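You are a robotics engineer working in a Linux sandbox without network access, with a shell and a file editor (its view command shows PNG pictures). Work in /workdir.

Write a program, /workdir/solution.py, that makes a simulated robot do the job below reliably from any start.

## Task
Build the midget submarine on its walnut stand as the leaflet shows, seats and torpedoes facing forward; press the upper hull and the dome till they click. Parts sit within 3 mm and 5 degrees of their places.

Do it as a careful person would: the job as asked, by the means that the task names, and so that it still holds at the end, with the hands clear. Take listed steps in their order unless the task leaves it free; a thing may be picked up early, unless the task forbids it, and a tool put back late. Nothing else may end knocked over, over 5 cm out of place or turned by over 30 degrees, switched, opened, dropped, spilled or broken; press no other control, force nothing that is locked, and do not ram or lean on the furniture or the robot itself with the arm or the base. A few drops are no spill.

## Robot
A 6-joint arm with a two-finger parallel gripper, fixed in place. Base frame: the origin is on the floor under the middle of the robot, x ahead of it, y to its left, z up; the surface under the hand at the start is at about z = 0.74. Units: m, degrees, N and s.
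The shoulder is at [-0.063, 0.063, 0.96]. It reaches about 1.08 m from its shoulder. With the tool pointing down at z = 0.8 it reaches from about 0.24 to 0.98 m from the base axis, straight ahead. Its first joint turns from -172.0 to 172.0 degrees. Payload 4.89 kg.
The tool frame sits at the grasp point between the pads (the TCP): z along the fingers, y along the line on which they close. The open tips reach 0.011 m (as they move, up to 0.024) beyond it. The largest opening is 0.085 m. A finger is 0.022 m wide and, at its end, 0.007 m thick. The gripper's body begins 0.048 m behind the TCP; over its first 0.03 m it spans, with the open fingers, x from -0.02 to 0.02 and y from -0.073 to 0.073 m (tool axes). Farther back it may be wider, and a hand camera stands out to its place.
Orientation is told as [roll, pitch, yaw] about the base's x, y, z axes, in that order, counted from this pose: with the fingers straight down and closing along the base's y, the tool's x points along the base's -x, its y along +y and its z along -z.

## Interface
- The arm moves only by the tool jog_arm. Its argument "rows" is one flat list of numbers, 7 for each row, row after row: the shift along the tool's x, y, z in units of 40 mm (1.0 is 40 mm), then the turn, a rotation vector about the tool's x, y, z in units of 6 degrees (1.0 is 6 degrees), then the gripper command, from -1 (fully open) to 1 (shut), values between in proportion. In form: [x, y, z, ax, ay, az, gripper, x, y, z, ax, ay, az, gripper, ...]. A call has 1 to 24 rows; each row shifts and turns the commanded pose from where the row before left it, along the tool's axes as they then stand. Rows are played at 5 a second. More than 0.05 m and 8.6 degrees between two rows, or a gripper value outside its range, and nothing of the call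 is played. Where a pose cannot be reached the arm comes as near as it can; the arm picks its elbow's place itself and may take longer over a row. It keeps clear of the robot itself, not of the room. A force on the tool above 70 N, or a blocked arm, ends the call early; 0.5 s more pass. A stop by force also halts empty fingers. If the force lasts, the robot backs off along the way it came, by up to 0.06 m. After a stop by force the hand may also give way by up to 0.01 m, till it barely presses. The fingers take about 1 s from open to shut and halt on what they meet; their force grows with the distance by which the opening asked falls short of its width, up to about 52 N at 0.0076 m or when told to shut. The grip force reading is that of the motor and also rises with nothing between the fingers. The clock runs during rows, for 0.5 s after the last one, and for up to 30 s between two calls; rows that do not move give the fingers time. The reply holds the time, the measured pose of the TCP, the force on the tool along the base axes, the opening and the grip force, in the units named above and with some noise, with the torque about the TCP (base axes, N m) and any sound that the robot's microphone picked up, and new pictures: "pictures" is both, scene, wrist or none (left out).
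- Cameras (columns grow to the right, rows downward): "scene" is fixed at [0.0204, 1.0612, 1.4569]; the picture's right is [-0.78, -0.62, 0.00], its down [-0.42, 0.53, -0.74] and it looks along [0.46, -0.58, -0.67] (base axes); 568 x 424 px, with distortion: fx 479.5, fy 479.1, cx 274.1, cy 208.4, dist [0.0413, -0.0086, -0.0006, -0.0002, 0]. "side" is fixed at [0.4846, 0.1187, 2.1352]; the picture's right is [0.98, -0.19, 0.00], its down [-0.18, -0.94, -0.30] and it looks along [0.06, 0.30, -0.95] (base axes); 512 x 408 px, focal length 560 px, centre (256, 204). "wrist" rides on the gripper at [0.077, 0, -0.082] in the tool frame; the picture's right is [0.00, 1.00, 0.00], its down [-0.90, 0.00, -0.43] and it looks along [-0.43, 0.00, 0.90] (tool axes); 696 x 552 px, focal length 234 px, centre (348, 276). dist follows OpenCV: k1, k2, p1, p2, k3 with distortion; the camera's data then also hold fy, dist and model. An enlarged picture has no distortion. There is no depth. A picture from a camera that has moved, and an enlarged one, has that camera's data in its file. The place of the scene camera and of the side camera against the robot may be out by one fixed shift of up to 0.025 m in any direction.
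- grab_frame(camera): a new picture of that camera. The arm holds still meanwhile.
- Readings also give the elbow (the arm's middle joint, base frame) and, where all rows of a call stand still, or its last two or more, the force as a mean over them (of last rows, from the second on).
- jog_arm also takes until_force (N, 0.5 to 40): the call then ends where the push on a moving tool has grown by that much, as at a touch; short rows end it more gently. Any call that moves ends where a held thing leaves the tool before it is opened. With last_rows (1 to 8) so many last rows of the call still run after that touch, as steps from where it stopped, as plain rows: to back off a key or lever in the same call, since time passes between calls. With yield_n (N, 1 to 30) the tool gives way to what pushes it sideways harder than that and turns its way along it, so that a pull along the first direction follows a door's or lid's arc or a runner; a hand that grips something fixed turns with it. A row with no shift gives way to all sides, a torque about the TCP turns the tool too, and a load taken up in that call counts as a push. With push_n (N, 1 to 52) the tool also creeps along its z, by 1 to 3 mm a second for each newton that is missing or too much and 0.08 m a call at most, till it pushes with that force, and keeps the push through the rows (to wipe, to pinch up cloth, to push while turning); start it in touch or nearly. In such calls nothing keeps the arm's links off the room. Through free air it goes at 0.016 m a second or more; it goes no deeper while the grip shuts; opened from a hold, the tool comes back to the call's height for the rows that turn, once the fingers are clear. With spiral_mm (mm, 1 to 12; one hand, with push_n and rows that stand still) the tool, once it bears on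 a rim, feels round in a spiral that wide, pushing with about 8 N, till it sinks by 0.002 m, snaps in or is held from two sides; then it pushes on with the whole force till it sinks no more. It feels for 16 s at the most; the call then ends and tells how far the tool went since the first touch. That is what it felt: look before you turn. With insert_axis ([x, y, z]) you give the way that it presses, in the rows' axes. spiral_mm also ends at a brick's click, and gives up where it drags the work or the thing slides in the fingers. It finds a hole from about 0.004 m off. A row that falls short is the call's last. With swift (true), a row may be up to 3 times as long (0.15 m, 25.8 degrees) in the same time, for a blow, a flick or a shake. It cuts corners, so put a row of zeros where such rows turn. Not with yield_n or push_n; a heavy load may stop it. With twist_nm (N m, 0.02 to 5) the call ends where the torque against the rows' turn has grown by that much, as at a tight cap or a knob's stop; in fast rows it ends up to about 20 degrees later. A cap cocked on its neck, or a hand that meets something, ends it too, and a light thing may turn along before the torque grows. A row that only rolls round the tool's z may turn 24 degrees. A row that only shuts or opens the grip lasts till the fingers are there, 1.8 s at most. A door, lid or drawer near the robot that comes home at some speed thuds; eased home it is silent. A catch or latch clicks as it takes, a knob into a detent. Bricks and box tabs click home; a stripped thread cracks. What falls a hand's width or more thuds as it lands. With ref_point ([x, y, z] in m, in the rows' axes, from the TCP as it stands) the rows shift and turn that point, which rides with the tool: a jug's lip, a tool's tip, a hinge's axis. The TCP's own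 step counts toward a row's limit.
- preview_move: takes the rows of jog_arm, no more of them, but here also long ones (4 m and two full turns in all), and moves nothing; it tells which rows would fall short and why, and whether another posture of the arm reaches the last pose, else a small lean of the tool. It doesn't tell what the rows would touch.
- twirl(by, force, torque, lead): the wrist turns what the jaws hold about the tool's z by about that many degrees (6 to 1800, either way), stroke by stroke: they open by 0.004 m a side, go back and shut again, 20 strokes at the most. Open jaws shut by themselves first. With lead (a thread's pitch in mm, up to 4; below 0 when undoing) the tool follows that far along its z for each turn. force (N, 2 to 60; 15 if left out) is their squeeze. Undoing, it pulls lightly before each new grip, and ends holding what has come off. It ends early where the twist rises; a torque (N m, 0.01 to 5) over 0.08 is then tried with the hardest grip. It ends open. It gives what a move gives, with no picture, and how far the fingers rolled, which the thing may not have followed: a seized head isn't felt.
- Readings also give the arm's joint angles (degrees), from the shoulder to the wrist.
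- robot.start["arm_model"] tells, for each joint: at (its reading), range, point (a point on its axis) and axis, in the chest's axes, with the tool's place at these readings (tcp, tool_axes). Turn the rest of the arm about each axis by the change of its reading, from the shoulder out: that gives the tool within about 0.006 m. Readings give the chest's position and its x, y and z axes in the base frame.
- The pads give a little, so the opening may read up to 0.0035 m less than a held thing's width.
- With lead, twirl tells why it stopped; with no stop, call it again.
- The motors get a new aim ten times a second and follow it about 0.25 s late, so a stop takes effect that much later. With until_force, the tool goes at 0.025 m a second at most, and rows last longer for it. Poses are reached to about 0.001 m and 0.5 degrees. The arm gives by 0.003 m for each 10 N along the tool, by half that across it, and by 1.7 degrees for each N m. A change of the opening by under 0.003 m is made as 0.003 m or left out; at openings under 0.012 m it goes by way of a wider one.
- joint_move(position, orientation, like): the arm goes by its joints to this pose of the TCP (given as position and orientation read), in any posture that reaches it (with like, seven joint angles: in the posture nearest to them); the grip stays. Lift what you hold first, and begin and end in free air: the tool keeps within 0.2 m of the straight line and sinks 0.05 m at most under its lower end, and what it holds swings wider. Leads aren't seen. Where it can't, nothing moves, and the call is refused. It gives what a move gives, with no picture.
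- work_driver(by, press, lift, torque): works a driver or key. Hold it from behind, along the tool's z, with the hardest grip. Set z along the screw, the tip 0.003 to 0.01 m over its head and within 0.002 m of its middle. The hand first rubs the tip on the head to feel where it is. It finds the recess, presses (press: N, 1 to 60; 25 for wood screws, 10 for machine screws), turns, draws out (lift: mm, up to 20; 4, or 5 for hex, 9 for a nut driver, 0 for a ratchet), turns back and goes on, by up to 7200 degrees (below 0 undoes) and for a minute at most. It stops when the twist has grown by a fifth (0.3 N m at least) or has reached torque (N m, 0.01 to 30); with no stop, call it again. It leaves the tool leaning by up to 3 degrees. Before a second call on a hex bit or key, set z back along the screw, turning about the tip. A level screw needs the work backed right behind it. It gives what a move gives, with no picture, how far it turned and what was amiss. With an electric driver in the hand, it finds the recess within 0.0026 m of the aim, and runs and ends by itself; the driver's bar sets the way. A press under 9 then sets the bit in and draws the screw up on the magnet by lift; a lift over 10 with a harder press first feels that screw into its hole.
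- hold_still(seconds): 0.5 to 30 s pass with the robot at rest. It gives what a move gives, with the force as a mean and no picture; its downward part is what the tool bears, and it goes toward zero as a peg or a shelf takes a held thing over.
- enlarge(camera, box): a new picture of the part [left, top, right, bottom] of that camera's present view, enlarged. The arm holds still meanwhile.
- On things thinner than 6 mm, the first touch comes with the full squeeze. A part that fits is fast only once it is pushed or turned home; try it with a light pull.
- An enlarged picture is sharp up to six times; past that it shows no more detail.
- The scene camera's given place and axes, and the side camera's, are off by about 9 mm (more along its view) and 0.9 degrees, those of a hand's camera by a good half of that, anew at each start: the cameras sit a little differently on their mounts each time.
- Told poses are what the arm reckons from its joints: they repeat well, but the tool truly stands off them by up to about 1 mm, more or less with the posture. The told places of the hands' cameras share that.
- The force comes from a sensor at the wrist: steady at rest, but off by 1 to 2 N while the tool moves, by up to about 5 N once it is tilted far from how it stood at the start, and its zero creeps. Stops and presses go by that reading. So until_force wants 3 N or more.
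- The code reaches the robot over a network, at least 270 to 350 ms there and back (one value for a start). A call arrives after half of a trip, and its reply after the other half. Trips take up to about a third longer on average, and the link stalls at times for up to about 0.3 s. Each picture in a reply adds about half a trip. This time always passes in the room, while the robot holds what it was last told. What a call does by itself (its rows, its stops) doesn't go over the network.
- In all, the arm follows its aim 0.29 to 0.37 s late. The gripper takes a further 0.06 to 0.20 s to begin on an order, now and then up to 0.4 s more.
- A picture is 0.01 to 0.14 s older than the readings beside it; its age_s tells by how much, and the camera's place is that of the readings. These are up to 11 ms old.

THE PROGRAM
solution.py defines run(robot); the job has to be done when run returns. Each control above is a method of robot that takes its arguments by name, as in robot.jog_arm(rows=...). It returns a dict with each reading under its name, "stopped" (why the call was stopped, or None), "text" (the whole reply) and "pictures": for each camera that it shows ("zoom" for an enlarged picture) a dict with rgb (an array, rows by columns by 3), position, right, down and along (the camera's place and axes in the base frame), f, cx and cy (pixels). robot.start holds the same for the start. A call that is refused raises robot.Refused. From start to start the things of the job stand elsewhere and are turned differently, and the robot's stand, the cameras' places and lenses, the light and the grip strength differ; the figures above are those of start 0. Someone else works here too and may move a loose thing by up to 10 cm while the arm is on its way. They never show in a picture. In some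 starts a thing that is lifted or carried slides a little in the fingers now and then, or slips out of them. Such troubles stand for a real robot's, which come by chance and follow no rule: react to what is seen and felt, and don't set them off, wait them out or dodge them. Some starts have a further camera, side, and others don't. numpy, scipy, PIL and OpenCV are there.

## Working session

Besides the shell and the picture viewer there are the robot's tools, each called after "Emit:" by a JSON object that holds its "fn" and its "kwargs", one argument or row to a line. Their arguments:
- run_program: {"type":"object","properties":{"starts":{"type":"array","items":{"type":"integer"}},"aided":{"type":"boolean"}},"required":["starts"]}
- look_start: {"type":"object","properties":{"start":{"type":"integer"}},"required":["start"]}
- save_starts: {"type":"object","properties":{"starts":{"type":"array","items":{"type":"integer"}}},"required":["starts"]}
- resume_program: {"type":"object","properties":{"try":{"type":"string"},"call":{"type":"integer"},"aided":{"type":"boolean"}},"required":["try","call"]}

Start 0 reads:
time_s: 0.0
position: [0.2182, 0.5984, 1.0685]
orientation: [0.0, 0.0, 0.0]
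wrist_force: [-0.1, -0.1, 0.1]
moment: [0.01, -0.02, 0.0]
opening: 0.0851
finger_force: 0.0
joint angles: [62.7, 15.9, 0.0, 82.6, 98.5, 90.0, 62.7]
elbow: [0.107, 0.1071, 1.3689]
chest position: [0.0, 0.0001, 0.9599]
chest axes: [[1.0, 0.0, 0.0], [0.0, 1.0, 0.0], [0.0, 0.0, 1.0]]
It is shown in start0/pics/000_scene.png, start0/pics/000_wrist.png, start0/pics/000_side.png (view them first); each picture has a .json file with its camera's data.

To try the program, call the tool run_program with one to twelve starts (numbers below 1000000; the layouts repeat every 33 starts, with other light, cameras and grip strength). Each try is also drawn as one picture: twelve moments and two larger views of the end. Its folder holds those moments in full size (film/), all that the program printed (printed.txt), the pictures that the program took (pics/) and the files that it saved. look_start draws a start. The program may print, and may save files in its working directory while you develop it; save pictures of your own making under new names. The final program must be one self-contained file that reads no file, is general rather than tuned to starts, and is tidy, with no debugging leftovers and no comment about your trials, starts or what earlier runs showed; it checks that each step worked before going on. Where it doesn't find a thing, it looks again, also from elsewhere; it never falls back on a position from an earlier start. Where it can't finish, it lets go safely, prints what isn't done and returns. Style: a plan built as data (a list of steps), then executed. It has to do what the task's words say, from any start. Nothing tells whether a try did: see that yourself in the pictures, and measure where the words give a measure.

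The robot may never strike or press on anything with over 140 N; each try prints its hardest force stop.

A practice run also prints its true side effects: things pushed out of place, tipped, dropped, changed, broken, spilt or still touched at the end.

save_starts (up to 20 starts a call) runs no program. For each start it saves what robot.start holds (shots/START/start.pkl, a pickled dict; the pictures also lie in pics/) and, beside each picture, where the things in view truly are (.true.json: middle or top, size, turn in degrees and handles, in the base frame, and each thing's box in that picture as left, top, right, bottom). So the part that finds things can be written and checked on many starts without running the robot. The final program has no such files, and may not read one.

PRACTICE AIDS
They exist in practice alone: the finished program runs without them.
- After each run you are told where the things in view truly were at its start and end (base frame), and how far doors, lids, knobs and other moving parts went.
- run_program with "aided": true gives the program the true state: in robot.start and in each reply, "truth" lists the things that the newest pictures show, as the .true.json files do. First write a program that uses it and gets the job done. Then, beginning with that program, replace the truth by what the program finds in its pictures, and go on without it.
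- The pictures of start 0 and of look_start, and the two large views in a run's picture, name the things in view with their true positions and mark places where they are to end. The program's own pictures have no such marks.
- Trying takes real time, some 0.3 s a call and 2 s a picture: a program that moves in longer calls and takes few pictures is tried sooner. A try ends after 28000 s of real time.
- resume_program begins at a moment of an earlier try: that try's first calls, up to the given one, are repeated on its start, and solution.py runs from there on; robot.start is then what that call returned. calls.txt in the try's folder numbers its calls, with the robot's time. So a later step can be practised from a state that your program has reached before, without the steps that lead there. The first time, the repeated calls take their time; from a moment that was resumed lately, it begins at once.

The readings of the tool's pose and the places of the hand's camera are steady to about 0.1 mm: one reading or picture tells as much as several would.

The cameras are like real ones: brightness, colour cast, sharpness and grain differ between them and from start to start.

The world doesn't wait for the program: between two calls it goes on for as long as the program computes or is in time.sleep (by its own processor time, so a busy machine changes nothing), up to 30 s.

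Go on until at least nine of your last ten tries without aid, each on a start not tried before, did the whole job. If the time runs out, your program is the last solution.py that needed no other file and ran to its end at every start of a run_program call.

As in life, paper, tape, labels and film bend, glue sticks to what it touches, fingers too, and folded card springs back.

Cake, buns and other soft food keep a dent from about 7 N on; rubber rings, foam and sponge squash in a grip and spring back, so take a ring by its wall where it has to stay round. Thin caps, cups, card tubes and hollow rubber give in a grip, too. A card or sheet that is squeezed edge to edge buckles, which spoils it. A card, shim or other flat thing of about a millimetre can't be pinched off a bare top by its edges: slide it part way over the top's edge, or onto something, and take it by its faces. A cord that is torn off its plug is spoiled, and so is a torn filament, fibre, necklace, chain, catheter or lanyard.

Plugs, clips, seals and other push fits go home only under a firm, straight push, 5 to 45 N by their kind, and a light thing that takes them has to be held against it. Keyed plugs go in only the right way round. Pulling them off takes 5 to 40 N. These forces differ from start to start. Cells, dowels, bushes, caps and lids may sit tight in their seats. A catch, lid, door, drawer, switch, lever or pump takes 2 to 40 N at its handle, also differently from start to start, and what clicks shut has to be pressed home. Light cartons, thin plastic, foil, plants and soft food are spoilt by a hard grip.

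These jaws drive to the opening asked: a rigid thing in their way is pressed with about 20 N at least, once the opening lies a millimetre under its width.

```bash
cd /workdir; ls -laR . | head -50; cat start0/pics/*.json; nproc; free -g; python3 -c "import cv2, numpy, scipy; print(cv2.__version__, numpy.__version__, scipy.__version__)"
```

```text
.:
total 16
drwxr-xr-x  4 agent agent 4096 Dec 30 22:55 .
drwxr-xr-x 22 root  root  4096 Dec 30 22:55 ..
drwxr-xr-x  2 agent agent 4096 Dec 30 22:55 pics
drwxr-xr-x  3 agent agent 4096 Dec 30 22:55 start0

./pics:
total 8
drwxr-xr-x 2 agent agent 4096 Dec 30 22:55 .
drwxr-xr-x 4 agent agent 4096 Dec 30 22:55 ..

./start0:
total 12
drwxr-xr-x 3 agent agent 4096 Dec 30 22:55 .
drwxr-xr-x 4 agent agent 4096 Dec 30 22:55 ..
drwxr-xr-x 2 agent agent 4096 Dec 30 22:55 pics

./start0/pics:
total 1204
drwxr-xr-x 2 agent agent   4096 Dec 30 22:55 .
drwxr-xr-x 3 agent agent   4096 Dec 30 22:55 ..
-rw-r--r-- 1 agent agent    277 Jan  1  1970 000_scene.json
-rw-r--r-- 1 agent agent 372100 Jan  1  1970 000_scene.png
-rw-r--r-- 1 agent agent    197 Jan  1  1970 000_side.json
-rw-r--r-- 1 agent agent 358556 Jan  1  1970 000_side.png
-rw-r--r-- 1 agent agent    194 Jan  1  1970 000_wrist.json
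-rw-r--r-- 1 agent agent 475420 Jan  1  1970 000_wrist.png
{"position": [0.0204, 1.0612, 1.4569], "right": [-0.7825, -0.6226, 0.0], "down": [-0.4185, 0.526, -0.7404], "along": [0.461, -0.5794, -0.6721], "f": 479.5, "cx": 274.1, "cy": 208.4, "fy": 479.1, "dist": [0.0413, -0.0086, -0.0006, -0.0002, 0], "model": "radial", "age_s": 0.064}{"position": [0.4846, 0.1187, 2.1352], "right": [0.9813, -0.1926, 0.0], "down": [-0.1835, -0.935, -0.3035], "along": [0.0585, 0.2978, -0.9528], "f": 560.5, "cx": 256.0, "cy": 204.0, "age_s": 0.121}{"position": [0.1408, 0.5988, 1.151], "right": [-0.0005, 1.0, -0.0007], "down": [0.903, 0.0007, 0.4297], "along": [0.4297, -0.0005, -0.903], "f": 234.1, "cx": 348.0, "cy": 276.0, "age_s": 0.046}2
               total        used        free      shared  buff/cache   available
Mem:               3           0           3           0           0           3
Swap:              0           0           0
4.12.0 2.3.5 1.16.1
```

View /workdir/start0/pics/000_scene.png

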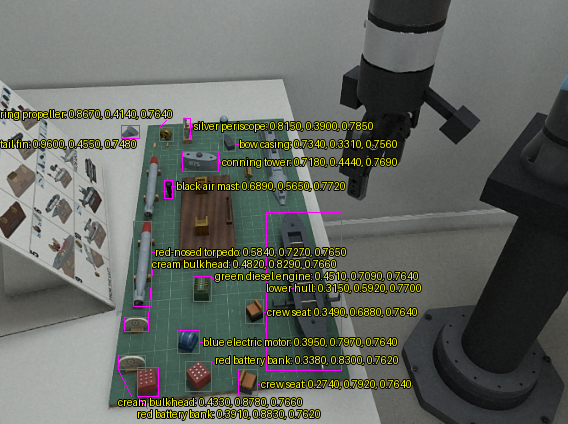

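View /workdir/start0/pics/000_wrist.png

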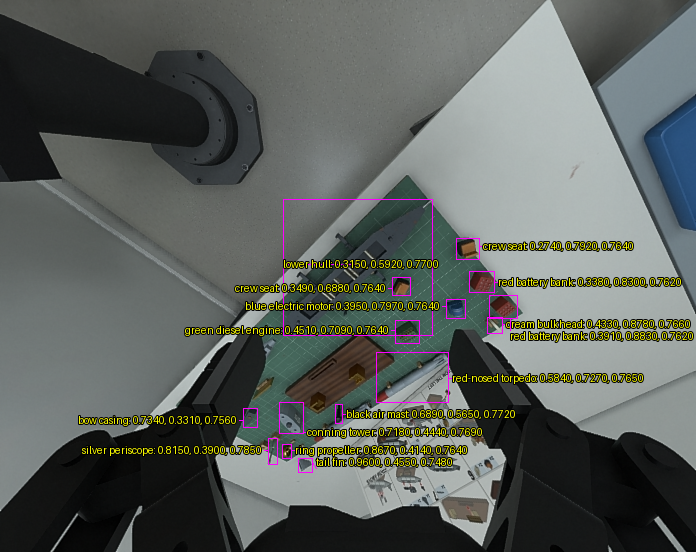

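View /workdir/start0/pics/000_side.png

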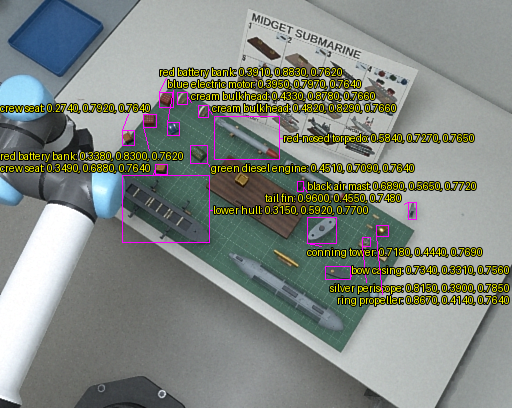

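Emit:
{"fn": "save_starts", "kwargs": {
  "starts": [0,1,2,3,4,5,6,7,8,9,10,11,12,13,14,15,16,17,18,19]
}}

```text
shots/0: start.pkl, pics/000_scene.true.json, pics/000_wrist.true.json, pics/000_side.true.json
shots/1: start.pkl, pics/000_scene.true.json, pics/000_wrist.true.json, pics/000_side.true.json
shots/2: start.pkl, pics/000_scene.true.json, pics/000_wrist.true.json, pics/000_side.true.json
shots/3: start.pkl, pics/000_scene.true.json, pics/000_wrist.true.json, pics/000_side.true.json
shots/4: start.pkl, pics/000_scene.true.json, pics/000_wrist.true.json, pics/000_side.true.json
shots/5: start.pkl, pics/000_scene.true.json, pics/000_wrist.true.json, pics/000_side.true.json
shots/6: start.pkl, pics/000_scene.true.json, pics/000_wrist.true.json, pics/000_side.true.json
shots/7: start.pkl, pics/000_scene.true.json, pics/000_wrist.true.json, pics/000_side.true.json
shots/8: start.pkl, pics/000_scene.true.json, pics/000_wrist.true.json, pics/000_side.true.json
shots/9: start.pkl, pics/000_scene.true.json, pics/000_wrist.true.json, pics/000_side.true.json
shots/10: start.pkl, pics/000_scene.true.json, pics/000_wrist.true.json, pics/000_side.true.json
shots/11: start.pkl, pics/000_scene.true.json, pics/000_wrist.true.json, pics/000_side.true.json
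shots/12: start.pkl, pics/000_scene.true.json, pics/000_wrist.true.json, pics/000_side.true.json
shots/13: start.pkl, pics/000_scene.true.json, pics/000_wrist.true.json, pics/000_side.true.json
shots/14: start.pkl, pics/000_scene.true.json, pics/000_wrist.true.json, pics/000_side.true.json
shots/15: start.pkl, pics/000_scene.true.json, pics/000_wrist.true.json, pics/000_side.true.json
shots/16: start.pkl, pics/000_scene.true.json, pics/000_wrist.true.json, pics/000_side.true.json
shots/17: start.pkl, pics/000_scene.true.json, pics/000_wrist.true.json, pics/000_side.true.json
shots/18: start.pkl, pics/000_scene.true.json, pics/000_wrist.true.json, pics/000_side.true.json
shots/19: start.pkl, pics/000_scene.true.json, pics/000_wrist.true.json, pics/000_side.true.json
```

Emit:
{"fn": "save_starts", "kwargs": {
  "starts": [20,21,22,23,24,25,26,27,28,29,30,31,32]
}}

```text
shots/20: start.pkl, pics/000_scene.true.json, pics/000_wrist.true.json, pics/000_side.true.json
shots/21: start.pkl, pics/000_scene.true.json, pics/000_wrist.true.json, pics/000_side.true.json
shots/22: start.pkl, pics/000_scene.true.json, pics/000_wrist.true.json, pics/000_side.true.json
shots/23: start.pkl, pics/000_scene.true.json, pics/000_wrist.true.json, pics/000_side.true.json
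shots/24: start.pkl, pics/000_scene.true.json, pics/000_wrist.true.json, pics/000_side.true.json
shots/25: start.pkl, pics/000_scene.true.json, pics/000_wrist.true.json, pics/000_side.true.json
shots/26: start.pkl, pics/000_scene.true.json, pics/000_wrist.true.json, pics/000_side.true.json
shots/27: start.pkl, pics/000_scene.true.json, pics/000_wrist.true.json, pics/000_side.true.json
shots/28: start.pkl, pics/000_scene.true.json, pics/000_wrist.true.json, pics/000_side.true.json
shots/29: start.pkl, pics/000_scene.true.json, pics/000_wrist.true.json, pics/000_side.true.json
shots/30: start.pkl, pics/000_scene.true.json, pics/000_wrist.true.json, pics/000_side.true.json
shots/31: start.pkl, pics/000_scene.true.json, pics/000_wrist.true.json, pics/000_side.true.json
shots/32: start.pkl, pics/000_scene.true.json, pics/000_wrist.true.json, pics/000_side.true.json
```

```bash
cd /workdir; ls shots/0 shots/0/pics; python3 - <<'E'
import json,pickle
for c in ['scene','wrist','side']:
    d=json.load(open(f'shots/0/pics/000_{c}.true.json'))
    print(c,type(d))
    if isinstance(d,dict):
        for k,v in d.items():
            if isinstance(v,list):
                for x in v: print('  ',x)
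            else: print(k,v)
    else:
        for x in d: print('  ',x)
s=pickle.load(open('shots/0/start.pkl','rb'))
for k,v in s.items():
    if k!='pictures': print(k,v)
E
```

```text
shots/0:
pics
start.pkl

shots/0/pics:
000_scene.json
000_scene.png
000_scene.true.json
000_side.json
000_side.png
000_side.true.json
000_wrist.json
000_wrist.png
000_wrist.true.json
scene <class 'dict'>
time_s 0.0
   {'name': 'lower hull', 'centre': [0.315, 0.592, 0.77], 'size': [0.346, 0.119, 0.041], 'yaw': -45.0, 'tilt': 0, 'foot_top_z': [0.75, 0.791], 'box': [266, 212, 341, 370]}
   {'name': 'blue electric motor', 'centre': [0.395, 0.797, 0.764], 'size': [0.023, 0.025, 0.029], 'yaw': -160.0, 'tilt': 0, 'foot_top_z': [0.75, 0.779], 'box': [177, 330, 199, 353]}
   {'name': 'green diesel engine', 'centre': [0.451, 0.709, 0.764], 'size': [0.035, 0.025, 0.028], 'yaw': 129.0, 'tilt': 0, 'foot_top_z': [0.75, 0.778], 'box': [193, 276, 211, 301]}
   {'name': 'cream bulkhead', 'centre': [0.482, 0.829, 0.766], 'size': [0.004, 0.039, 0.032], 'yaw': -45.0, 'tilt': 0, 'foot_top_z': [0.75, 0.782], 'box': [124, 317, 148, 331]}
   {'name': 'crew seat', 'centre': [0.349, 0.688, 0.764], 'size': [0.021, 0.025, 0.029], 'yaw': 70.0, 'tilt': 0, 'foot_top_z': [0.75, 0.779], 'box': [245, 299, 263, 323]}
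   {'name': 'red battery bank', 'centre': [0.338, 0.83, 0.762], 'size': [0.027, 0.025, 0.025], 'yaw': -11.0, 'tilt': 0, 'foot_top_z': [0.75, 0.775], 'box': [185, 361, 211, 391]}
   {'name': 'cream bulkhead', 'centre': [0.433, 0.878, 0.766], 'size': [0.004, 0.039, 0.032], 'yaw': -45.0, 'tilt': 0, 'foot_top_z': [0.75, 0.782], 'box': [118, 355, 145, 369]}
   {'name': 'crew seat', 'centre': [0.274, 0.792, 0.764], 'size': [0.021, 0.025, 0.029], 'yaw': -160.0, 'tilt': 0, 'foot_top_z': [0.75, 0.779], 'box': [238, 369, 257, 395]}
   {'name': 'red battery bank', 'centre': [0.391, 0.883, 0.762], 'size': [0.027, 0.025, 0.025], 'yaw': 142.0, 'tilt': 0, 'foot_top_z': [0.75, 0.775], 'box': [137, 367, 158, 396]}
   {'name': 'conning tower', 'centre': [0.718, 0.444, 0.769], 'size': [0.083, 0.03, 0.038], 'yaw': 26.0, 'tilt': 0, 'foot_top_z': [0.75, 0.788], 'box': [182, 151, 218, 171]}
   {'name': 'silver periscope', 'centre': [0.815, 0.39, 0.785], 'size': [0.011, 0.011, 0.07], 'yaw': -45.0, 'tilt': 0, 'foot_top_z': [0.75, 0.82], 'box': [183, 118, 190, 139]}
   {'name': 'black air mast', 'centre': [0.689, 0.565, 0.772], 'size': [0.016, 0.016, 0.044], 'yaw': 142.0, 'tilt': 0, 'foot_top_z': [0.75, 0.794], 'box': [164, 180, 172, 198]}
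   {'name': 'bow casing', 'centre': [0.734, 0.331, 0.756], 'size': [0.062, 0.018, 0.013], 'yaw': -31.0, 'tilt': 0, 'foot_top_z': [0.75, 0.763], 'box': [223, 133, 235, 151]}
   {'name': 'tail fin', 'centre': [0.96, 0.455, 0.748], 'size': [0.028, 0.013, 0.034], 'yaw': -116.0, 'tilt': 126, 'foot_top_z': [0.726, 0.769], 'box': [121, 125, 139, 138]}
   {'name': 'ring propeller', 'centre': [0.867, 0.414, 0.764], 'size': [0.012, 0.03, 0.029], 'yaw': -67.0, 'tilt': 0, 'foot_top_z': [0.75, 0.779], 'box': [159, 127, 173, 141]}
   {'name': 'red-nosed torpedo', 'centre': [0.584, 0.727, 0.765], 'size': [0.202, 0.017, 0.017], 'yaw': -45.0, 'tilt': 0, 'foot_top_z': [0.756, 0.773], 'box': [133, 221, 151, 306]}
wrist <class 'dict'>
time_s 0.0
   {'name': 'lower hull', 'centre': [0.315, 0.592, 0.77], 'size': [0.346, 0.119, 0.041], 'yaw': -45.0, 'tilt': 0, 'foot_top_z': [0.75, 0.791], 'box': [283, 199, 432, 335]}
   {'name': 'blue electric motor', 'centre': [0.395, 0.797, 0.764], 'size': [0.023, 0.025, 0.029], 'yaw': -160.0, 'tilt': 0, 'foot_top_z': [0.75, 0.779], 'box': [446, 299, 465, 318]}
   {'name': 'green diesel engine', 'centre': [0.451, 0.709, 0.764], 'size': [0.035, 0.025, 0.028], 'yaw': 129.0, 'tilt': 0, 'foot_top_z': [0.75, 0.778], 'box': [395, 320, 419, 343]}
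   {'name': 'cream bulkhead', 'centre': [0.482, 0.829, 0.766], 'size': [0.004, 0.039, 0.032], 'yaw': -45.0, 'tilt': 0, 'foot_top_z': [0.75, 0.782]}
   {'name': 'crew seat', 'centre': [0.349, 0.688, 0.764], 'size': [0.021, 0.025, 0.029], 'yaw': 70.0, 'tilt': 0, 'foot_top_z': [0.75, 0.779], 'box': [392, 277, 410, 295]}
   {'name': 'red battery bank', 'centre': [0.338, 0.83, 0.762], 'size': [0.027, 0.025, 0.025], 'yaw': -11.0, 'tilt': 0, 'foot_top_z': [0.75, 0.775], 'box': [469, 271, 494, 292]}
   {'name': 'cream bulkhead', 'centre': [0.433, 0.878, 0.766], 'size': [0.004, 0.039, 0.032], 'yaw': -45.0, 'tilt': 0, 'foot_top_z': [0.75, 0.782], 'box': [487, 317, 502, 333]}
   {'name': 'crew seat', 'centre': [0.274, 0.792, 0.764], 'size': [0.021, 0.025, 0.029], 'yaw': -160.0, 'tilt': 0, 'foot_top_z': [0.75, 0.779], 'box': [456, 238, 479, 259]}
   {'name': 'red battery bank', 'centre': [0.391, 0.883, 0.762], 'size': [0.027, 0.025, 0.025], 'yaw': 142.0, 'tilt': 0, 'foot_top_z': [0.75, 0.775], 'box': [489, 295, 517, 318]}
   {'name': 'conning tower', 'centre': [0.718, 0.444, 0.769], 'size': [0.083, 0.03, 0.038], 'yaw': 26.0, 'tilt': 0, 'foot_top_z': [0.75, 0.788], 'box': [279, 402, 303, 433]}
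   {'name': 'silver periscope', 'centre': [0.815, 0.39, 0.785], 'size': [0.011, 0.011, 0.07], 'yaw': -45.0, 'tilt': 0, 'foot_top_z': [0.75, 0.82], 'box': [268, 438, 277, 464]}
   {'name': 'black air mast', 'centre': [0.689, 0.565, 0.772], 'size': [0.016, 0.016, 0.044], 'yaw': 142.0, 'tilt': 0, 'foot_top_z': [0.75, 0.794], 'box': [335, 404, 342, 423]}
   {'name': 'bow casing', 'centre': [0.734, 0.331, 0.756], 'size': [0.062, 0.018, 0.013], 'yaw': -31.0, 'tilt': 0, 'foot_top_z': [0.75, 0.763], 'box': [243, 408, 257, 427]}
   {'name': 'tail fin', 'centre': [0.96, 0.455, 0.748], 'size': [0.028, 0.013, 0.034], 'yaw': -116.0, 'tilt': 126, 'foot_top_z': [0.726, 0.769], 'box': [298, 458, 312, 472]}
   {'name': 'ring propeller', 'centre': [0.867, 0.414, 0.764], 'size': [0.012, 0.03, 0.029], 'yaw': -67.0, 'tilt': 0, 'foot_top_z': [0.75, 0.779], 'box': [282, 444, 291, 458]}
   {'name': 'red-nosed torpedo', 'centre': [0.584, 0.727, 0.765], 'size': [0.202, 0.017, 0.017], 'yaw': -45.0, 'tilt': 0, 'foot_top_z': [0.756, 0.773], 'box': [376, 352, 448, 402]}
side <class 'dict'>
time_s 0.0
   {'name': 'lower hull', 'centre': [0.315, 0.592, 0.77], 'size': [0.346, 0.119, 0.041], 'yaw': -45.0, 'tilt': 0, 'foot_top_z': [0.75, 0.791], 'box': [122, 175, 209, 242]}
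   {'name': 'blue electric motor', 'centre': [0.395, 0.797, 0.764], 'size': [0.023, 0.025, 0.029], 'yaw': -160.0, 'tilt': 0, 'foot_top_z': [0.75, 0.779], 'box': [167, 122, 179, 135]}
   {'name': 'green diesel engine', 'centre': [0.451, 0.709, 0.764], 'size': [0.035, 0.025, 0.028], 'yaw': 129.0, 'tilt': 0, 'foot_top_z': [0.75, 0.778], 'box': [190, 145, 207, 163]}
   {'name': 'cream bulkhead', 'centre': [0.482, 0.829, 0.766], 'size': [0.004, 0.039, 0.032], 'yaw': -45.0, 'tilt': 0, 'foot_top_z': [0.75, 0.782], 'box': [198, 105, 208, 117]}
   {'name': 'crew seat', 'centre': [0.349, 0.688, 0.764], 'size': [0.021, 0.025, 0.029], 'yaw': 70.0, 'tilt': 0, 'foot_top_z': [0.75, 0.779], 'box': [155, 164, 167, 174]}
   {'name': 'red battery bank', 'centre': [0.338, 0.83, 0.762], 'size': [0.027, 0.025, 0.025], 'yaw': -11.0, 'tilt': 0, 'foot_top_z': [0.75, 0.775], 'box': [143, 114, 156, 127]}
   {'name': 'cream bulkhead', 'centre': [0.433, 0.878, 0.766], 'size': [0.004, 0.039, 0.032], 'yaw': -45.0, 'tilt': 0, 'foot_top_z': [0.75, 0.782], 'box': [177, 92, 187, 104]}
   {'name': 'crew seat', 'centre': [0.274, 0.792, 0.764], 'size': [0.021, 0.025, 0.029], 'yaw': -160.0, 'tilt': 0, 'foot_top_z': [0.75, 0.779], 'box': [122, 130, 134, 145]}
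   {'name': 'red battery bank', 'centre': [0.391, 0.883, 0.762], 'size': [0.027, 0.025, 0.025], 'yaw': 142.0, 'tilt': 0, 'foot_top_z': [0.75, 0.775], 'box': [159, 92, 173, 107]}
   {'name': 'conning tower', 'centre': [0.718, 0.444, 0.769], 'size': [0.083, 0.03, 0.038], 'yaw': 26.0, 'tilt': 0, 'foot_top_z': [0.75, 0.788], 'box': [307, 217, 336, 243]}
   {'name': 'silver periscope', 'centre': [0.815, 0.39, 0.785], 'size': [0.011, 0.011, 0.07], 'yaw': -45.0, 'tilt': 0, 'foot_top_z': [0.75, 0.82], 'box': [362, 237, 370, 246]}
   {'name': 'black air mast', 'centre': [0.689, 0.565, 0.772], 'size': [0.016, 0.016, 0.044], 'yaw': 142.0, 'tilt': 0, 'foot_top_z': [0.75, 0.794], 'box': [297, 181, 303, 191]}
   {'name': 'bow casing', 'centre': [0.734, 0.331, 0.756], 'size': [0.062, 0.018, 0.013], 'yaw': -31.0, 'tilt': 0, 'foot_top_z': [0.75, 0.763], 'box': [325, 266, 350, 279]}
   {'name': 'tail fin', 'centre': [0.96, 0.455, 0.748], 'size': [0.028, 0.013, 0.034], 'yaw': -116.0, 'tilt': 126, 'foot_top_z': [0.726, 0.769], 'box': [408, 202, 416, 219]}
   {'name': 'ring propeller', 'centre': [0.867, 0.414, 0.764], 'size': [0.012, 0.03, 0.029], 'yaw': -67.0, 'tilt': 0, 'foot_top_z': [0.75, 0.779], 'box': [376, 225, 388, 236]}
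   {'name': 'red-nosed torpedo', 'centre': [0.584, 0.727, 0.765], 'size': [0.202, 0.017, 0.017], 'yaw': -45.0, 'tilt': 0, 'foot_top_z': [0.756, 0.773], 'box': [214, 116, 279, 159]}
stopped None
text time_s: 0.0
position: [0.2182, 0.5984, 1.0685]
orientation: [0.0, 0.0, 0.0]
wrist_force: [-0.1, -0.1, 0.1]
moment: [0.01, -0.02, 0.0]
opening: 0.0851
finger_force: 0.0
joint angles: [62.7, 15.9, 0.0, 82.6, 98.5, 90.0, 62.7]
elbow: [0.107, 0.1071, 1.3689]
chest position: [0.0, 0.0001, 0.9599]
chest axes: [[1.0, 0.0, 0.0], [0.0, 1.0, 0.0], [0.0, 0.0, 1.0]]
time_s 0.0
position [0.2182, 0.5984, 1.0685]
orientation [0.0, 0.0, 0.0]
wrist_force [-0.1, -0.1, 0.1]
moment [0.01, -0.02, 0.0]
opening 0.0851
finger_force 0.0
joint angles [62.7, 15.9, 0.0, 82.6, 98.5, 90.0, 62.7]
elbow [0.107, 0.1071, 1.3689]
chest position [0.0, 0.0001, 0.9599]
chest axes [[1.0, 0.0, 0.0], [0.0, 1.0, 0.0], [0.0, 0.0, 1.0]]
arm_model {'at': [62.69, 15.92, 0.0, 82.61, 98.52, 89.98, 62.7], 'range': [[-170.0, 170.0], [-95.0, 112.0], [0.0, 0.0], [2.0, 164.0], [-66.0, 273.0], [-170.0, 170.0], [-175.0, 175.0]], 'point': [[0.06, 0.0, 0.0], [-0.0626, 0.0633, 0.0], [-0.0626, 0.0633, 0.0], [0.1073, 0.1068, 0.4087], [0.2851, 0.4512, 0.3506], [0.1723, 0.5095, 0.3506], [0.2181, 0.5984, 0.2506]], 'axis': [[0.0, 0.0, 1.0], [-0.8885, 0.4588, 0.0], [0.0, 0.0, 0.0], [-0.8885, 0.4588, 0.0], [0.8885, -0.4588, 0.0], [-0.4588, -0.8885, 0.0001], [-0.0004, 0.0001, -1.0]], 'slides': [False, False, False, False, False, False, False], 'tcp': [0.2181, 0.5984, 0.1085], 'tool_axes': [[-1.0, 0.0001, 0.0004], [0.0001, 1.0, 0.0001], [-0.0004, 0.0001, -1.0]]}
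```

```bash
cd /workdir; python3 - <<'E'
import json,pickle,cv2,numpy as np
for i in range(33):
    s=pickle.load(open(f'shots/{i}/start.pkl','rb'))
    names={}
    for c in s['pictures']:
        d=json.load(open(f'shots/{i}/pics/000_{c}.true.json'))
        for k,v in d.items():
            if isinstance(v,list):
                for x in v: names[(x['name'],tuple(x['centre']))]=x
    h=[x for x in names.values() if x['name']=='lower hull']
    print(i,s['position'],s['orientation'],list(s['pictures']),len(names),h[0]['centre'] if h else None,h[0]['yaw'] if h else None, h[0]['foot_top_z'] if h else None, [ (p['rgb'].shape,p['f']) for p in s['pictures'].values()])
E
python3 - <<'E'
import cv2,numpy as np
for c in ['scene','side','wrist']:
    im=cv2.imread(f'/workdir/shots/0/pics/000_{c}.png')
    cv2.imwrite(f'/tmp/{c}.png',cv2.resize(im,None,fx=2.5,fy=2.5,interpolation=cv2.INTER_CUBIC))
E
```

```text
0 [0.2182, 0.5984, 1.0685] [0.0, 0.0, 0.0] ['scene', 'wrist', 'side'] 16 [0.315, 0.592, 0.77] -45.0 [0.75, 0.791] [((424, 568, 3), 479.5), ((552, 696, 3), 234.1), ((408, 512, 3), 560.5)]
1 [0.1577, 0.4361, 1.006] [0.1, 0.1, 0.0] ['scene', 'wrist', 'side'] 16 [0.305, 0.564, 0.77] -45.0 [0.75, 0.791] [((424, 568, 3), 499.0), ((552, 696, 3), 234.1), ((408, 512, 3), 457.1)]
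2 [0.4022, 0.489, 1.0742] [-0.1, 0.0, 0.0] ['scene', 'wrist', 'side'] 16 [0.376, 0.494, 0.77] -45.0 [0.75, 0.791] [((424, 568, 3), 424.6), ((552, 696, 3), 234.1), ((408, 512, 3), 475.8)]
3 [0.0118, 0.5204, 1.0604] [0.0, 0.0, 0.0] ['scene', 'wrist', 'side'] 16 [0.341, 0.6, 0.77] -45.0 [0.75, 0.791] [((424, 568, 3), 431.8), ((552, 696, 3), 234.1), ((408, 512, 3), 474.6)]
4 [0.4944, 0.2052, 1.074] [0.0, 0.0, 0.0] ['scene', 'wrist', 'side'] 16 [0.305, 0.564, 0.77] -45.0 [0.75, 0.791] [((424, 568, 3), 502.9), ((552, 696, 3), 234.1), ((408, 512, 3), 484.0)]
5 [0.4841, 0.3075, 1.0547] [0.1, 0.1, 0.0] ['scene', 'wrist', 'side'] 16 [0.305, 0.564, 0.77] -45.0 [0.75, 0.791] [((424, 568, 3), 477.6), ((552, 696, 3), 234.1), ((408, 512, 3), 560.5)]
6 [0.4548, 0.1884, 1.0678] [0.0, 0.0, 0.0] ['scene', 'wrist', 'side'] 16 [0.27, 0.6, 0.77] -45.0 [0.75, 0.791] [((424, 568, 3), 574.1), ((552, 696, 3), 234.1), ((408, 512, 3), 417.2)]
7 [0.2554, 0.496, 1.0392] [0.0, 0.0, 0.0] ['scene', 'wrist', 'side'] 16 [0.235, 0.494, 0.77] -45.0 [0.75, 0.791] [((424, 568, 3), 461.6), ((552, 696, 3), 234.1), ((408, 512, 3), 517.2)]
8 [0.1449, 0.4822, 1.0873] [0.1, 0.0, 0.1] ['scene', 'wrist', 'side'] 16 [0.199, 0.529, 0.77] -45.0 [0.75, 0.791] [((424, 568, 3), 529.1), ((552, 696, 3), 234.1), ((408, 512, 3), 533.0)]
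9 [0.0752, 0.4921, 1.0025] [0.0, 0.0, 0.0] ['scene', 'wrist', 'side'] 16 [0.376, 0.564, 0.77] -45.0 [0.75, 0.791] [((424, 568, 3), 497.0), ((552, 696, 3), 234.1), ((408, 512, 3), 502.9)]
10 [0.4441, 0.259, 1.0243] [0.0, 0.0, 0.0] ['scene', 'wrist', 'side'] 16 [0.305, 0.564, 0.77] -45.0 [0.75, 0.791] [((424, 568, 3), 474.4), ((552, 696, 3), 234.1), ((408, 512, 3), 560.5)]
11 [0.0183, 0.5535, 0.9939] [0.0, 0.0, 0.0] ['scene', 'wrist', 'side'] 16 [0.27, 0.6, 0.77] -45.0 [0.75, 0.791] [((424, 568, 3), 521.6), ((552, 696, 3), 234.1), ((408, 512, 3), 447.7)]
12 [0.2509, 0.5249, 1.0247] [0.0, -0.1, 0.1] ['scene', 'wrist', 'side'] 16 [0.376, 0.564, 0.77] -45.0 [0.75, 0.791] [((424, 568, 3), 483.2), ((552, 696, 3), 234.1), ((408, 512, 3), 409.8)]
13 [0.2163, 0.486, 1.0244] [0.0, 0.0, 0.0] ['scene', 'wrist', 'side'] 16 [0.235, 0.564, 0.77] -45.0 [0.75, 0.791] [((424, 568, 3), 574.1), ((552, 696, 3), 234.1), ((408, 512, 3), 535.1)]
14 [0.129, 0.4784, 1.0914] [0.0, 0.0, 0.0] ['scene', 'wrist', 'side'] 16 [0.27, 0.6, 0.77] -45.0 [0.75, 0.791] [((424, 568, 3), 451.3), ((552, 696, 3), 234.1), ((408, 512, 3), 438.9)]
15 [0.6287, 0.0899, 1.0882] [0.1, 0.0, 0.0] ['scene', 'wrist', 'side'] 16 [0.341, 0.6, 0.77] -45.0 [0.75, 0.791] [((424, 568, 3), 457.6), ((552, 696, 3), 234.1), ((408, 512, 3), 508.1)]
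16 [0.5431, 0.1379, 1.0059] [0.0, 0.0, 0.0] ['scene', 'wrist', 'side'] 16 [0.175, 0.559, 0.77] -43.0 [0.75, 0.791] [((424, 568, 3), 434.1), ((552, 696, 3), 234.1), ((408, 512, 3), 551.4)]
17 [0.0061, 0.6053, 1.0627] [0.0, 0.0, 0.0] ['scene', 'wrist', 'side'] 16 [0.235, 0.494, 0.77] -45.0 [0.75, 0.791] [((424, 568, 3), 574.1), ((552, 696, 3), 234.1), ((408, 512, 3), 422.2)]
18 [0.1816, 0.5561, 1.094] [0.0, 0.0, -0.1] ['scene', 'wrist', 'side'] 16 [0.305, 0.494, 0.77] -45.0 [0.75, 0.791] [((424, 568, 3), 476.4), ((552, 696, 3), 234.1), ((408, 512, 3), 560.5)]
19 [0.4743, 0.369, 1.0078] [0.0, 0.1, 0.0] ['scene', 'wrist', 'side'] 16 [0.376, 0.494, 0.77] -45.0 [0.75, 0.791] [((424, 568, 3), 427.7), ((552, 696, 3), 234.1), ((408, 512, 3), 428.7)]
20 [0.2929, 0.559, 0.9969] [0.1, 0.0, 0.0] ['scene', 'wrist', 'side'] 16 [0.199, 0.529, 0.77] -45.0 [0.75, 0.791] [((424, 568, 3), 387.5), ((552, 696, 3), 234.1), ((408, 512, 3), 560.5)]
21 [0.4888, 0.227, 1.0109] [0.0, 0.0, 0.0] ['scene', 'wrist', 'side'] 16 [0.376, 0.494, 0.77] -45.0 [0.75, 0.791] [((424, 568, 3), 496.1), ((552, 696, 3), 234.1), ((408, 512, 3), 560.5)]
22 [0.4414, 0.2296, 1.0176] [-0.1, 0.1, 0.0] ['scene', 'wrist', 'side'] 16 [0.251, 0.548, 0.77] 136.0 [0.75, 0.791] [((424, 568, 3), 404.7), ((552, 696, 3), 234.1), ((408, 512, 3), 469.8)]
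23 [-0.0454, 0.6234, 1.0042] [0.0, 0.0, 0.1] ['scene', 'wrist', 'side'] 16 [0.204, 0.559, 0.77] -48.0 [0.75, 0.791] [((424, 568, 3), 462.2), ((552, 696, 3), 234.1), ((408, 512, 3), 457.3)]
24 [0.1634, 0.4782, 1.0788] [0.0, 0.0, 0.0] ['scene', 'wrist', 'side'] 16 [0.235, 0.494, 0.77] -45.0 [0.75, 0.791] [((424, 568, 3), 574.1), ((552, 696, 3), 234.1), ((408, 512, 3), 555.6)]
25 [0.3154, 0.3044, 1.0814] [0.0, 0.0, 0.0] ['scene', 'wrist', 'side'] 16 [0.235, 0.635, 0.77] -45.0 [0.75, 0.791] [((424, 568, 3), 461.6), ((552, 696, 3), 234.1), ((408, 512, 3), 381.7)]
26 [0.5707, 0.2921, 1.0348] [0.0, 0.0, -0.1] ['scene', 'wrist', 'side'] 16 [0.27, 0.6, 0.77] -45.0 [0.75, 0.791] [((424, 568, 3), 574.1), ((552, 696, 3), 234.1), ((408, 512, 3), 407.7)]
27 [0.3632, 0.3928, 1.0022] [-0.1, 0.0, 0.0] ['scene', 'wrist', 'side'] 16 [0.305, 0.494, 0.77] -45.0 [0.75, 0.791] [((424, 568, 3), 507.4), ((552, 696, 3), 234.1), ((408, 512, 3), 429.7)]
28 [0.2992, 0.4322, 1.0534] [0.0, 0.0, 0.0] ['scene', 'wrist', 'side'] 16 [0.376, 0.564, 0.77] -45.0 [0.75, 0.791] [((424, 568, 3), 504.9), ((552, 696, 3), 234.1), ((408, 512, 3), 549.5)]
29 [0.5323, 0.1751, 0.9993] [0.0, 0.0, 0.0] ['scene', 'wrist', 'side'] 16 [0.305, 0.494, 0.77] -45.0 [0.75, 0.791] [((424, 568, 3), 504.1), ((552, 696, 3), 234.1), ((408, 512, 3), 459.1)]
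30 [0.5421, 0.321, 1.0268] [0.0, -0.1, 0.1] ['scene', 'wrist', 'side'] 16 [0.305, 0.635, 0.77] -45.0 [0.75, 0.791] [((424, 568, 3), 533.6), ((552, 696, 3), 234.1), ((408, 512, 3), 560.5)]
31 [0.448, 0.3486, 1.0406] [0.0, 0.0, 0.0] ['scene', 'wrist', 'side'] 16 [0.27, 0.529, 0.77] -45.0 [0.75, 0.791] [((424, 568, 3), 495.6), ((552, 696, 3), 234.1), ((408, 512, 3), 450.6)]
32 [0.537, 0.1159, 1.0971] [0.0, 0.0, 0.0] ['scene', 'wrist', 'side'] 16 [0.293, 0.652, 0.77] -47.0 [0.75, 0.791] [((424, 568, 3), 448.4), ((552, 696, 3), 234.1), ((408, 512, 3), 453.3)]
```

View /tmp/side.png

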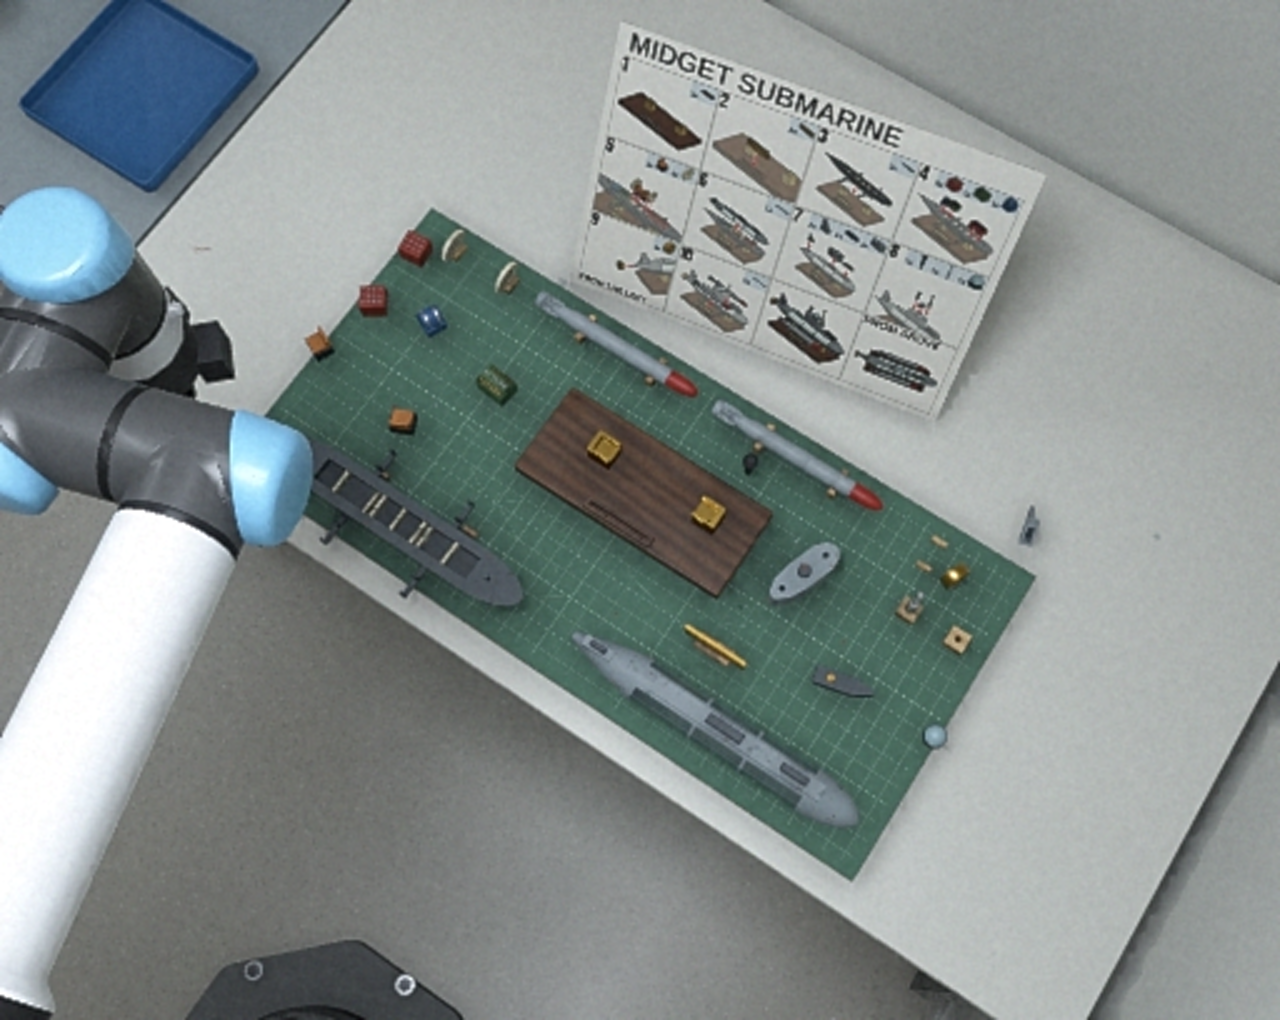

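View /tmp/scene.png

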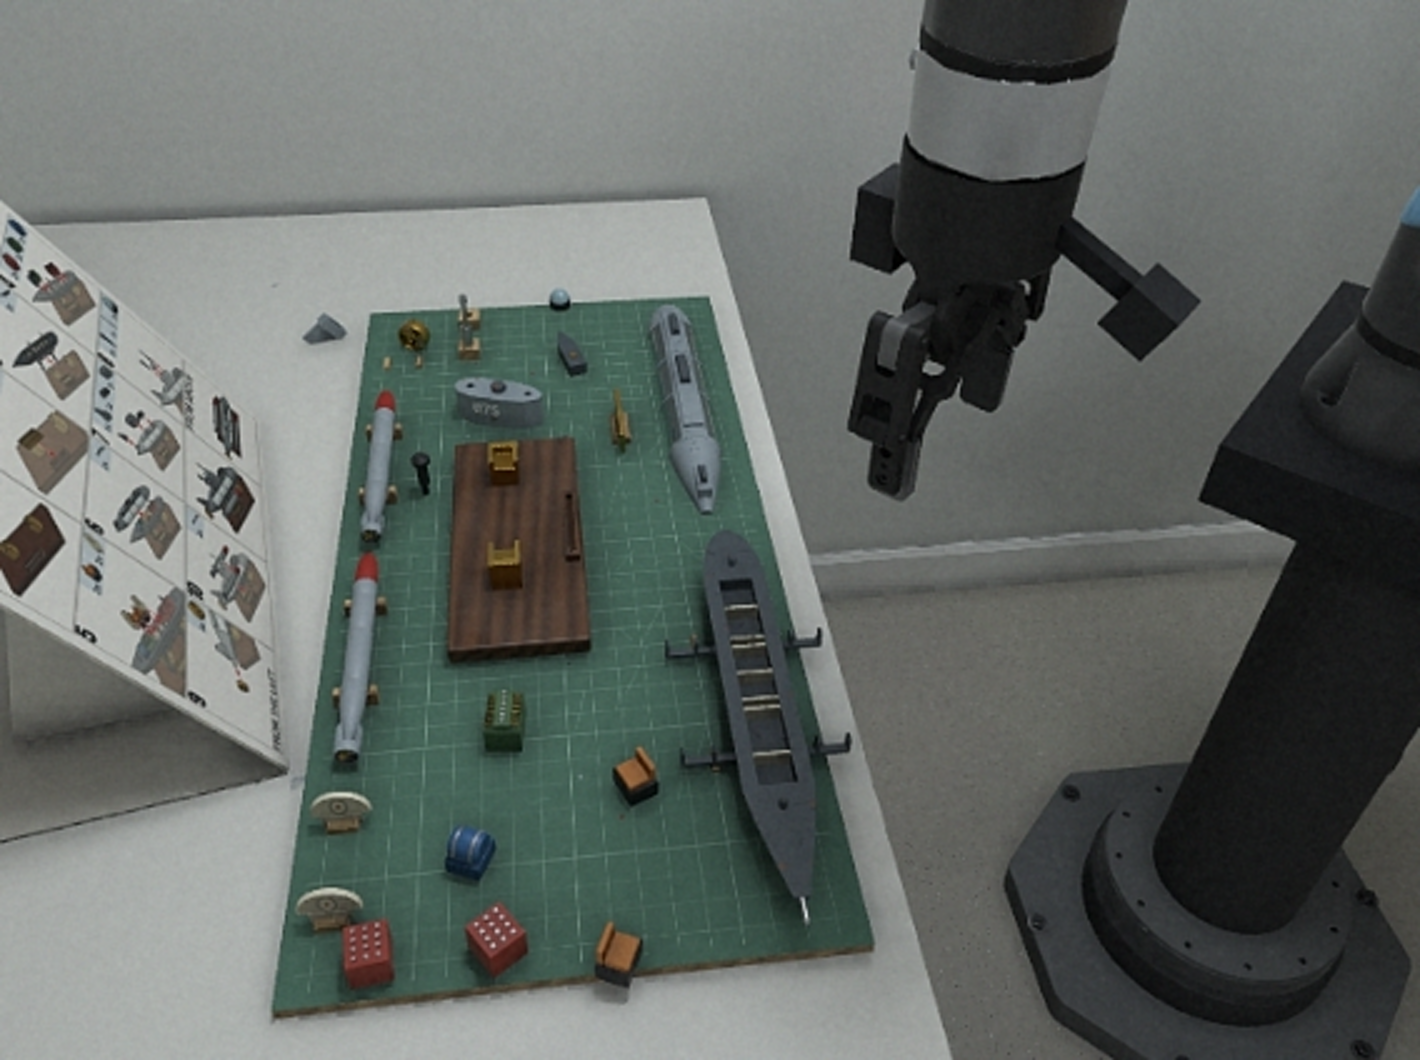

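```bash
cd /workdir; python3 - <<'E'
import json,pickle,cv2,numpy as np
for i in range(33):
    s=pickle.load(open(f'shots/{i}/start.pkl','rb'))
    names={}
    for c in s['pictures']:
        d=json.load(open(f'shots/{i}/pics/000_{c}.true.json'))
        for k,v in d.items():
            if isinstance(v,list):
                for x in v: names[(x['name'],tuple(x['centre']))]=x
    print(i,[ (x['name'],x['centre'],x['yaw'],x['tilt'],x['foot_top_z']) for x in names.values() if x['tilt']>0 or x['foot_top_z'][0]<0.749])
    if i==0: allnames=set()
    allnames|={(x['name'],tuple(x['size'])) for x in names.values()}
for a in sorted(allnames): print(a)
ims=[]
for i in range(33):
    s=pickle.load(open(f'shots/{i}/start.pkl','rb'))
    p=s['pictures']['side']
    # rectify on plane z=.75, in -45 frame
    c,sn=np.cos(np.radians(-45)),np.sin(np.radians(-45))
    u,v=np.meshgrid(np.arange(-0.55,0.55,0.002),np.arange(1.12,0.42,-0.002))
    X=np.stack([c*u-sn*v,sn*u+c*v,0*u+0.75],-1)-np.array(p['position'])
    x=X@np.array(p['right'])/(X@np.array(p['along']))*p['f']+p['cx'];y=X@np.array(p['down'])/(X@np.array(p['along']))*p['f']+p['cy']
    im=cv2.remap(p['rgb'],x.astype('f4'),y.astype('f4'),cv2.INTER_CUBIC)[...,::-1].copy()
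    cv2.putText(im,str(i),(5,25),0,1,(0,0,255),2)
    ims.append(im)
ims+= [ims[0]*0]*3
for k in range(3):
    cv2.imwrite(f'/tmp/lay{k}.png',np.vstack([np.hstack(ims[k*12+r*3:k*12+r*3+3]) for r in range(4)]))
E
```

```text
0 [('tail fin', [0.96, 0.455, 0.748], -116.0, 126, [0.726, 0.769])]
1 []
2 [('blue electric motor', [0.52, 0.779, 0.76], 174.0, 29, [0.739, 0.781]), ('black air mast', [0.943, 0.353, 0.762], -63.0, 0, [0.74, 0.784])]
3 [('crew seat', [0.443, 0.954, 0.751], 39.0, 90, [0.74, 0.761]), ('tail fin', [0.896, 0.29, 0.745], -134.0, 101, [0.736, 0.755])]
4 [('black air mast', [0.886, 0.326, 0.762], 22.0, 0, [0.74, 0.784])]
5 []
6 [('red battery bank', [0.188, 0.827, 0.753], 18.0, 90, [0.74, 0.765]), ('black air mast', [0.503, 0.261, 0.762], 113.0, 0, [0.74, 0.784]), ('bow casing', [0.704, 0.215, 0.755], 136.0, 16, [0.74, 0.77])]
7 [('green diesel engine', [0.147, 0.725, 0.753], 59.0, 90, [0.74, 0.765])]
8 []
9 []
10 []
11 [('crew seat', [0.271, 0.912, 0.751], -67.0, 90, [0.74, 0.761]), ('crew seat', [0.347, 0.954, 0.758], 172.0, 27, [0.74, 0.777])]
12 [('red battery bank', [0.311, 0.805, 0.754], 111.0, 90, [0.74, 0.767]), ('black air mast', [0.891, 0.263, 0.762], 101.0, 0, [0.74, 0.784])]
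13 []
14 [('red battery bank', [0.202, 0.836, 0.754], 113.0, 90, [0.74, 0.767])]
15 []
16 [('crew seat', [0.441, 0.747, 0.751], 29.0, 90, [0.74, 0.761])]
17 [('blue electric motor', [0.215, 0.774, 0.752], 161.0, 90, [0.74, 0.763]), ('green diesel engine', [0.358, 0.834, 0.753], -74.0, 90, [0.74, 0.765]), ('black air mast', [0.8, 0.245, 0.762], 176.0, 0, [0.74, 0.784]), ('bow casing', [0.456, 0.144, 0.749], -35.0, 90, [0.74, 0.758])]
18 [('red battery bank', [0.341, 0.83, 0.753], -119.0, 90, [0.74, 0.765])]
19 [('red battery bank', [0.524, 0.785, 0.753], -35.0, 90, [0.74, 0.765]), ('bow casing', [0.888, 0.193, 0.756], 139.0, 19, [0.74, 0.773]), ('tail fin', [0.973, 0.255, 0.761], -8.0, 23, [0.74, 0.783])]
20 [('red battery bank', [0.232, 0.872, 0.753], 51.0, 90, [0.74, 0.765]), ('bow casing', [0.67, 0.161, 0.749], -142.0, 90, [0.74, 0.758])]
21 [('blue electric motor', [0.414, 0.819, 0.758], -150.0, 29, [0.739, 0.777]), ('red battery bank', [0.31, 0.728, 0.754], -45.0, 90, [0.74, 0.767])]
22 [('crew seat', [0.253, 0.735, 0.751], -67.0, 90, [0.74, 0.761]), ('tail fin', [0.848, 0.205, 0.762], -15.0, 25, [0.74, 0.784])]
23 [('ring propeller', [0.75, 0.383, 0.764], -163.0, 2, [0.75, 0.779])]
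24 [('tail fin', [0.836, 0.239, 0.745], 54.0, 101, [0.736, 0.755])]
25 [('crew seat', [0.308, 0.985, 0.754], -68.0, 0, [0.74, 0.769]), ('red battery bank', [0.192, 0.874, 0.758], -80.0, 24, [0.739, 0.777]), ('black air mast', [0.778, 0.51, 0.762], 172.0, 0, [0.74, 0.784])]
26 [('blue electric motor', [0.336, 0.953, 0.758], -79.0, 28, [0.74, 0.776]), ('crew seat', [0.211, 0.865, 0.75], -66.0, 151, [0.732, 0.768])]
27 [('conning tower', [0.87, 0.207, 0.755], 49.0, 90, [0.74, 0.77])]
28 [('green diesel engine', [0.308, 0.782, 0.759], -58.0, 19, [0.74, 0.779]), ('crew seat', [0.322, 0.808, 0.751], 151.0, 90, [0.74, 0.761])]
29 [('ring propeller', [0.667, 0.204, 0.756], -135.0, 90, [0.75, 0.762])]
30 [('crew seat', [0.276, 0.915, 0.753], 12.0, 90, [0.74, 0.765])]
31 [('crew seat', [0.249, 0.798, 0.751], -23.0, 90, [0.74, 0.761])]
32 [('ring propeller', [0.953, 0.453, 0.746], 116.0, 90, [0.74, 0.752])]
('black air mast', (0.016, 0.016, 0.044))
('blue electric motor', (0.023, 0.025, 0.029))
('bow casing', (0.062, 0.018, 0.013))
('conning tower', (0.083, 0.03, 0.038))
('cream bulkhead', (0.004, 0.039, 0.032))
('crew seat', (0.021, 0.025, 0.029))
('green diesel engine', (0.035, 0.025, 0.028))
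('lower hull', (0.346, 0.119, 0.041))
('red battery bank', (0.027, 0.025, 0.025))
('red-nosed torpedo', (0.202, 0.017, 0.017))
('ring propeller', (0.012, 0.03, 0.029))
('silver periscope', (0.011, 0.011, 0.07))
('tail fin', (0.028, 0.013, 0.034))
```

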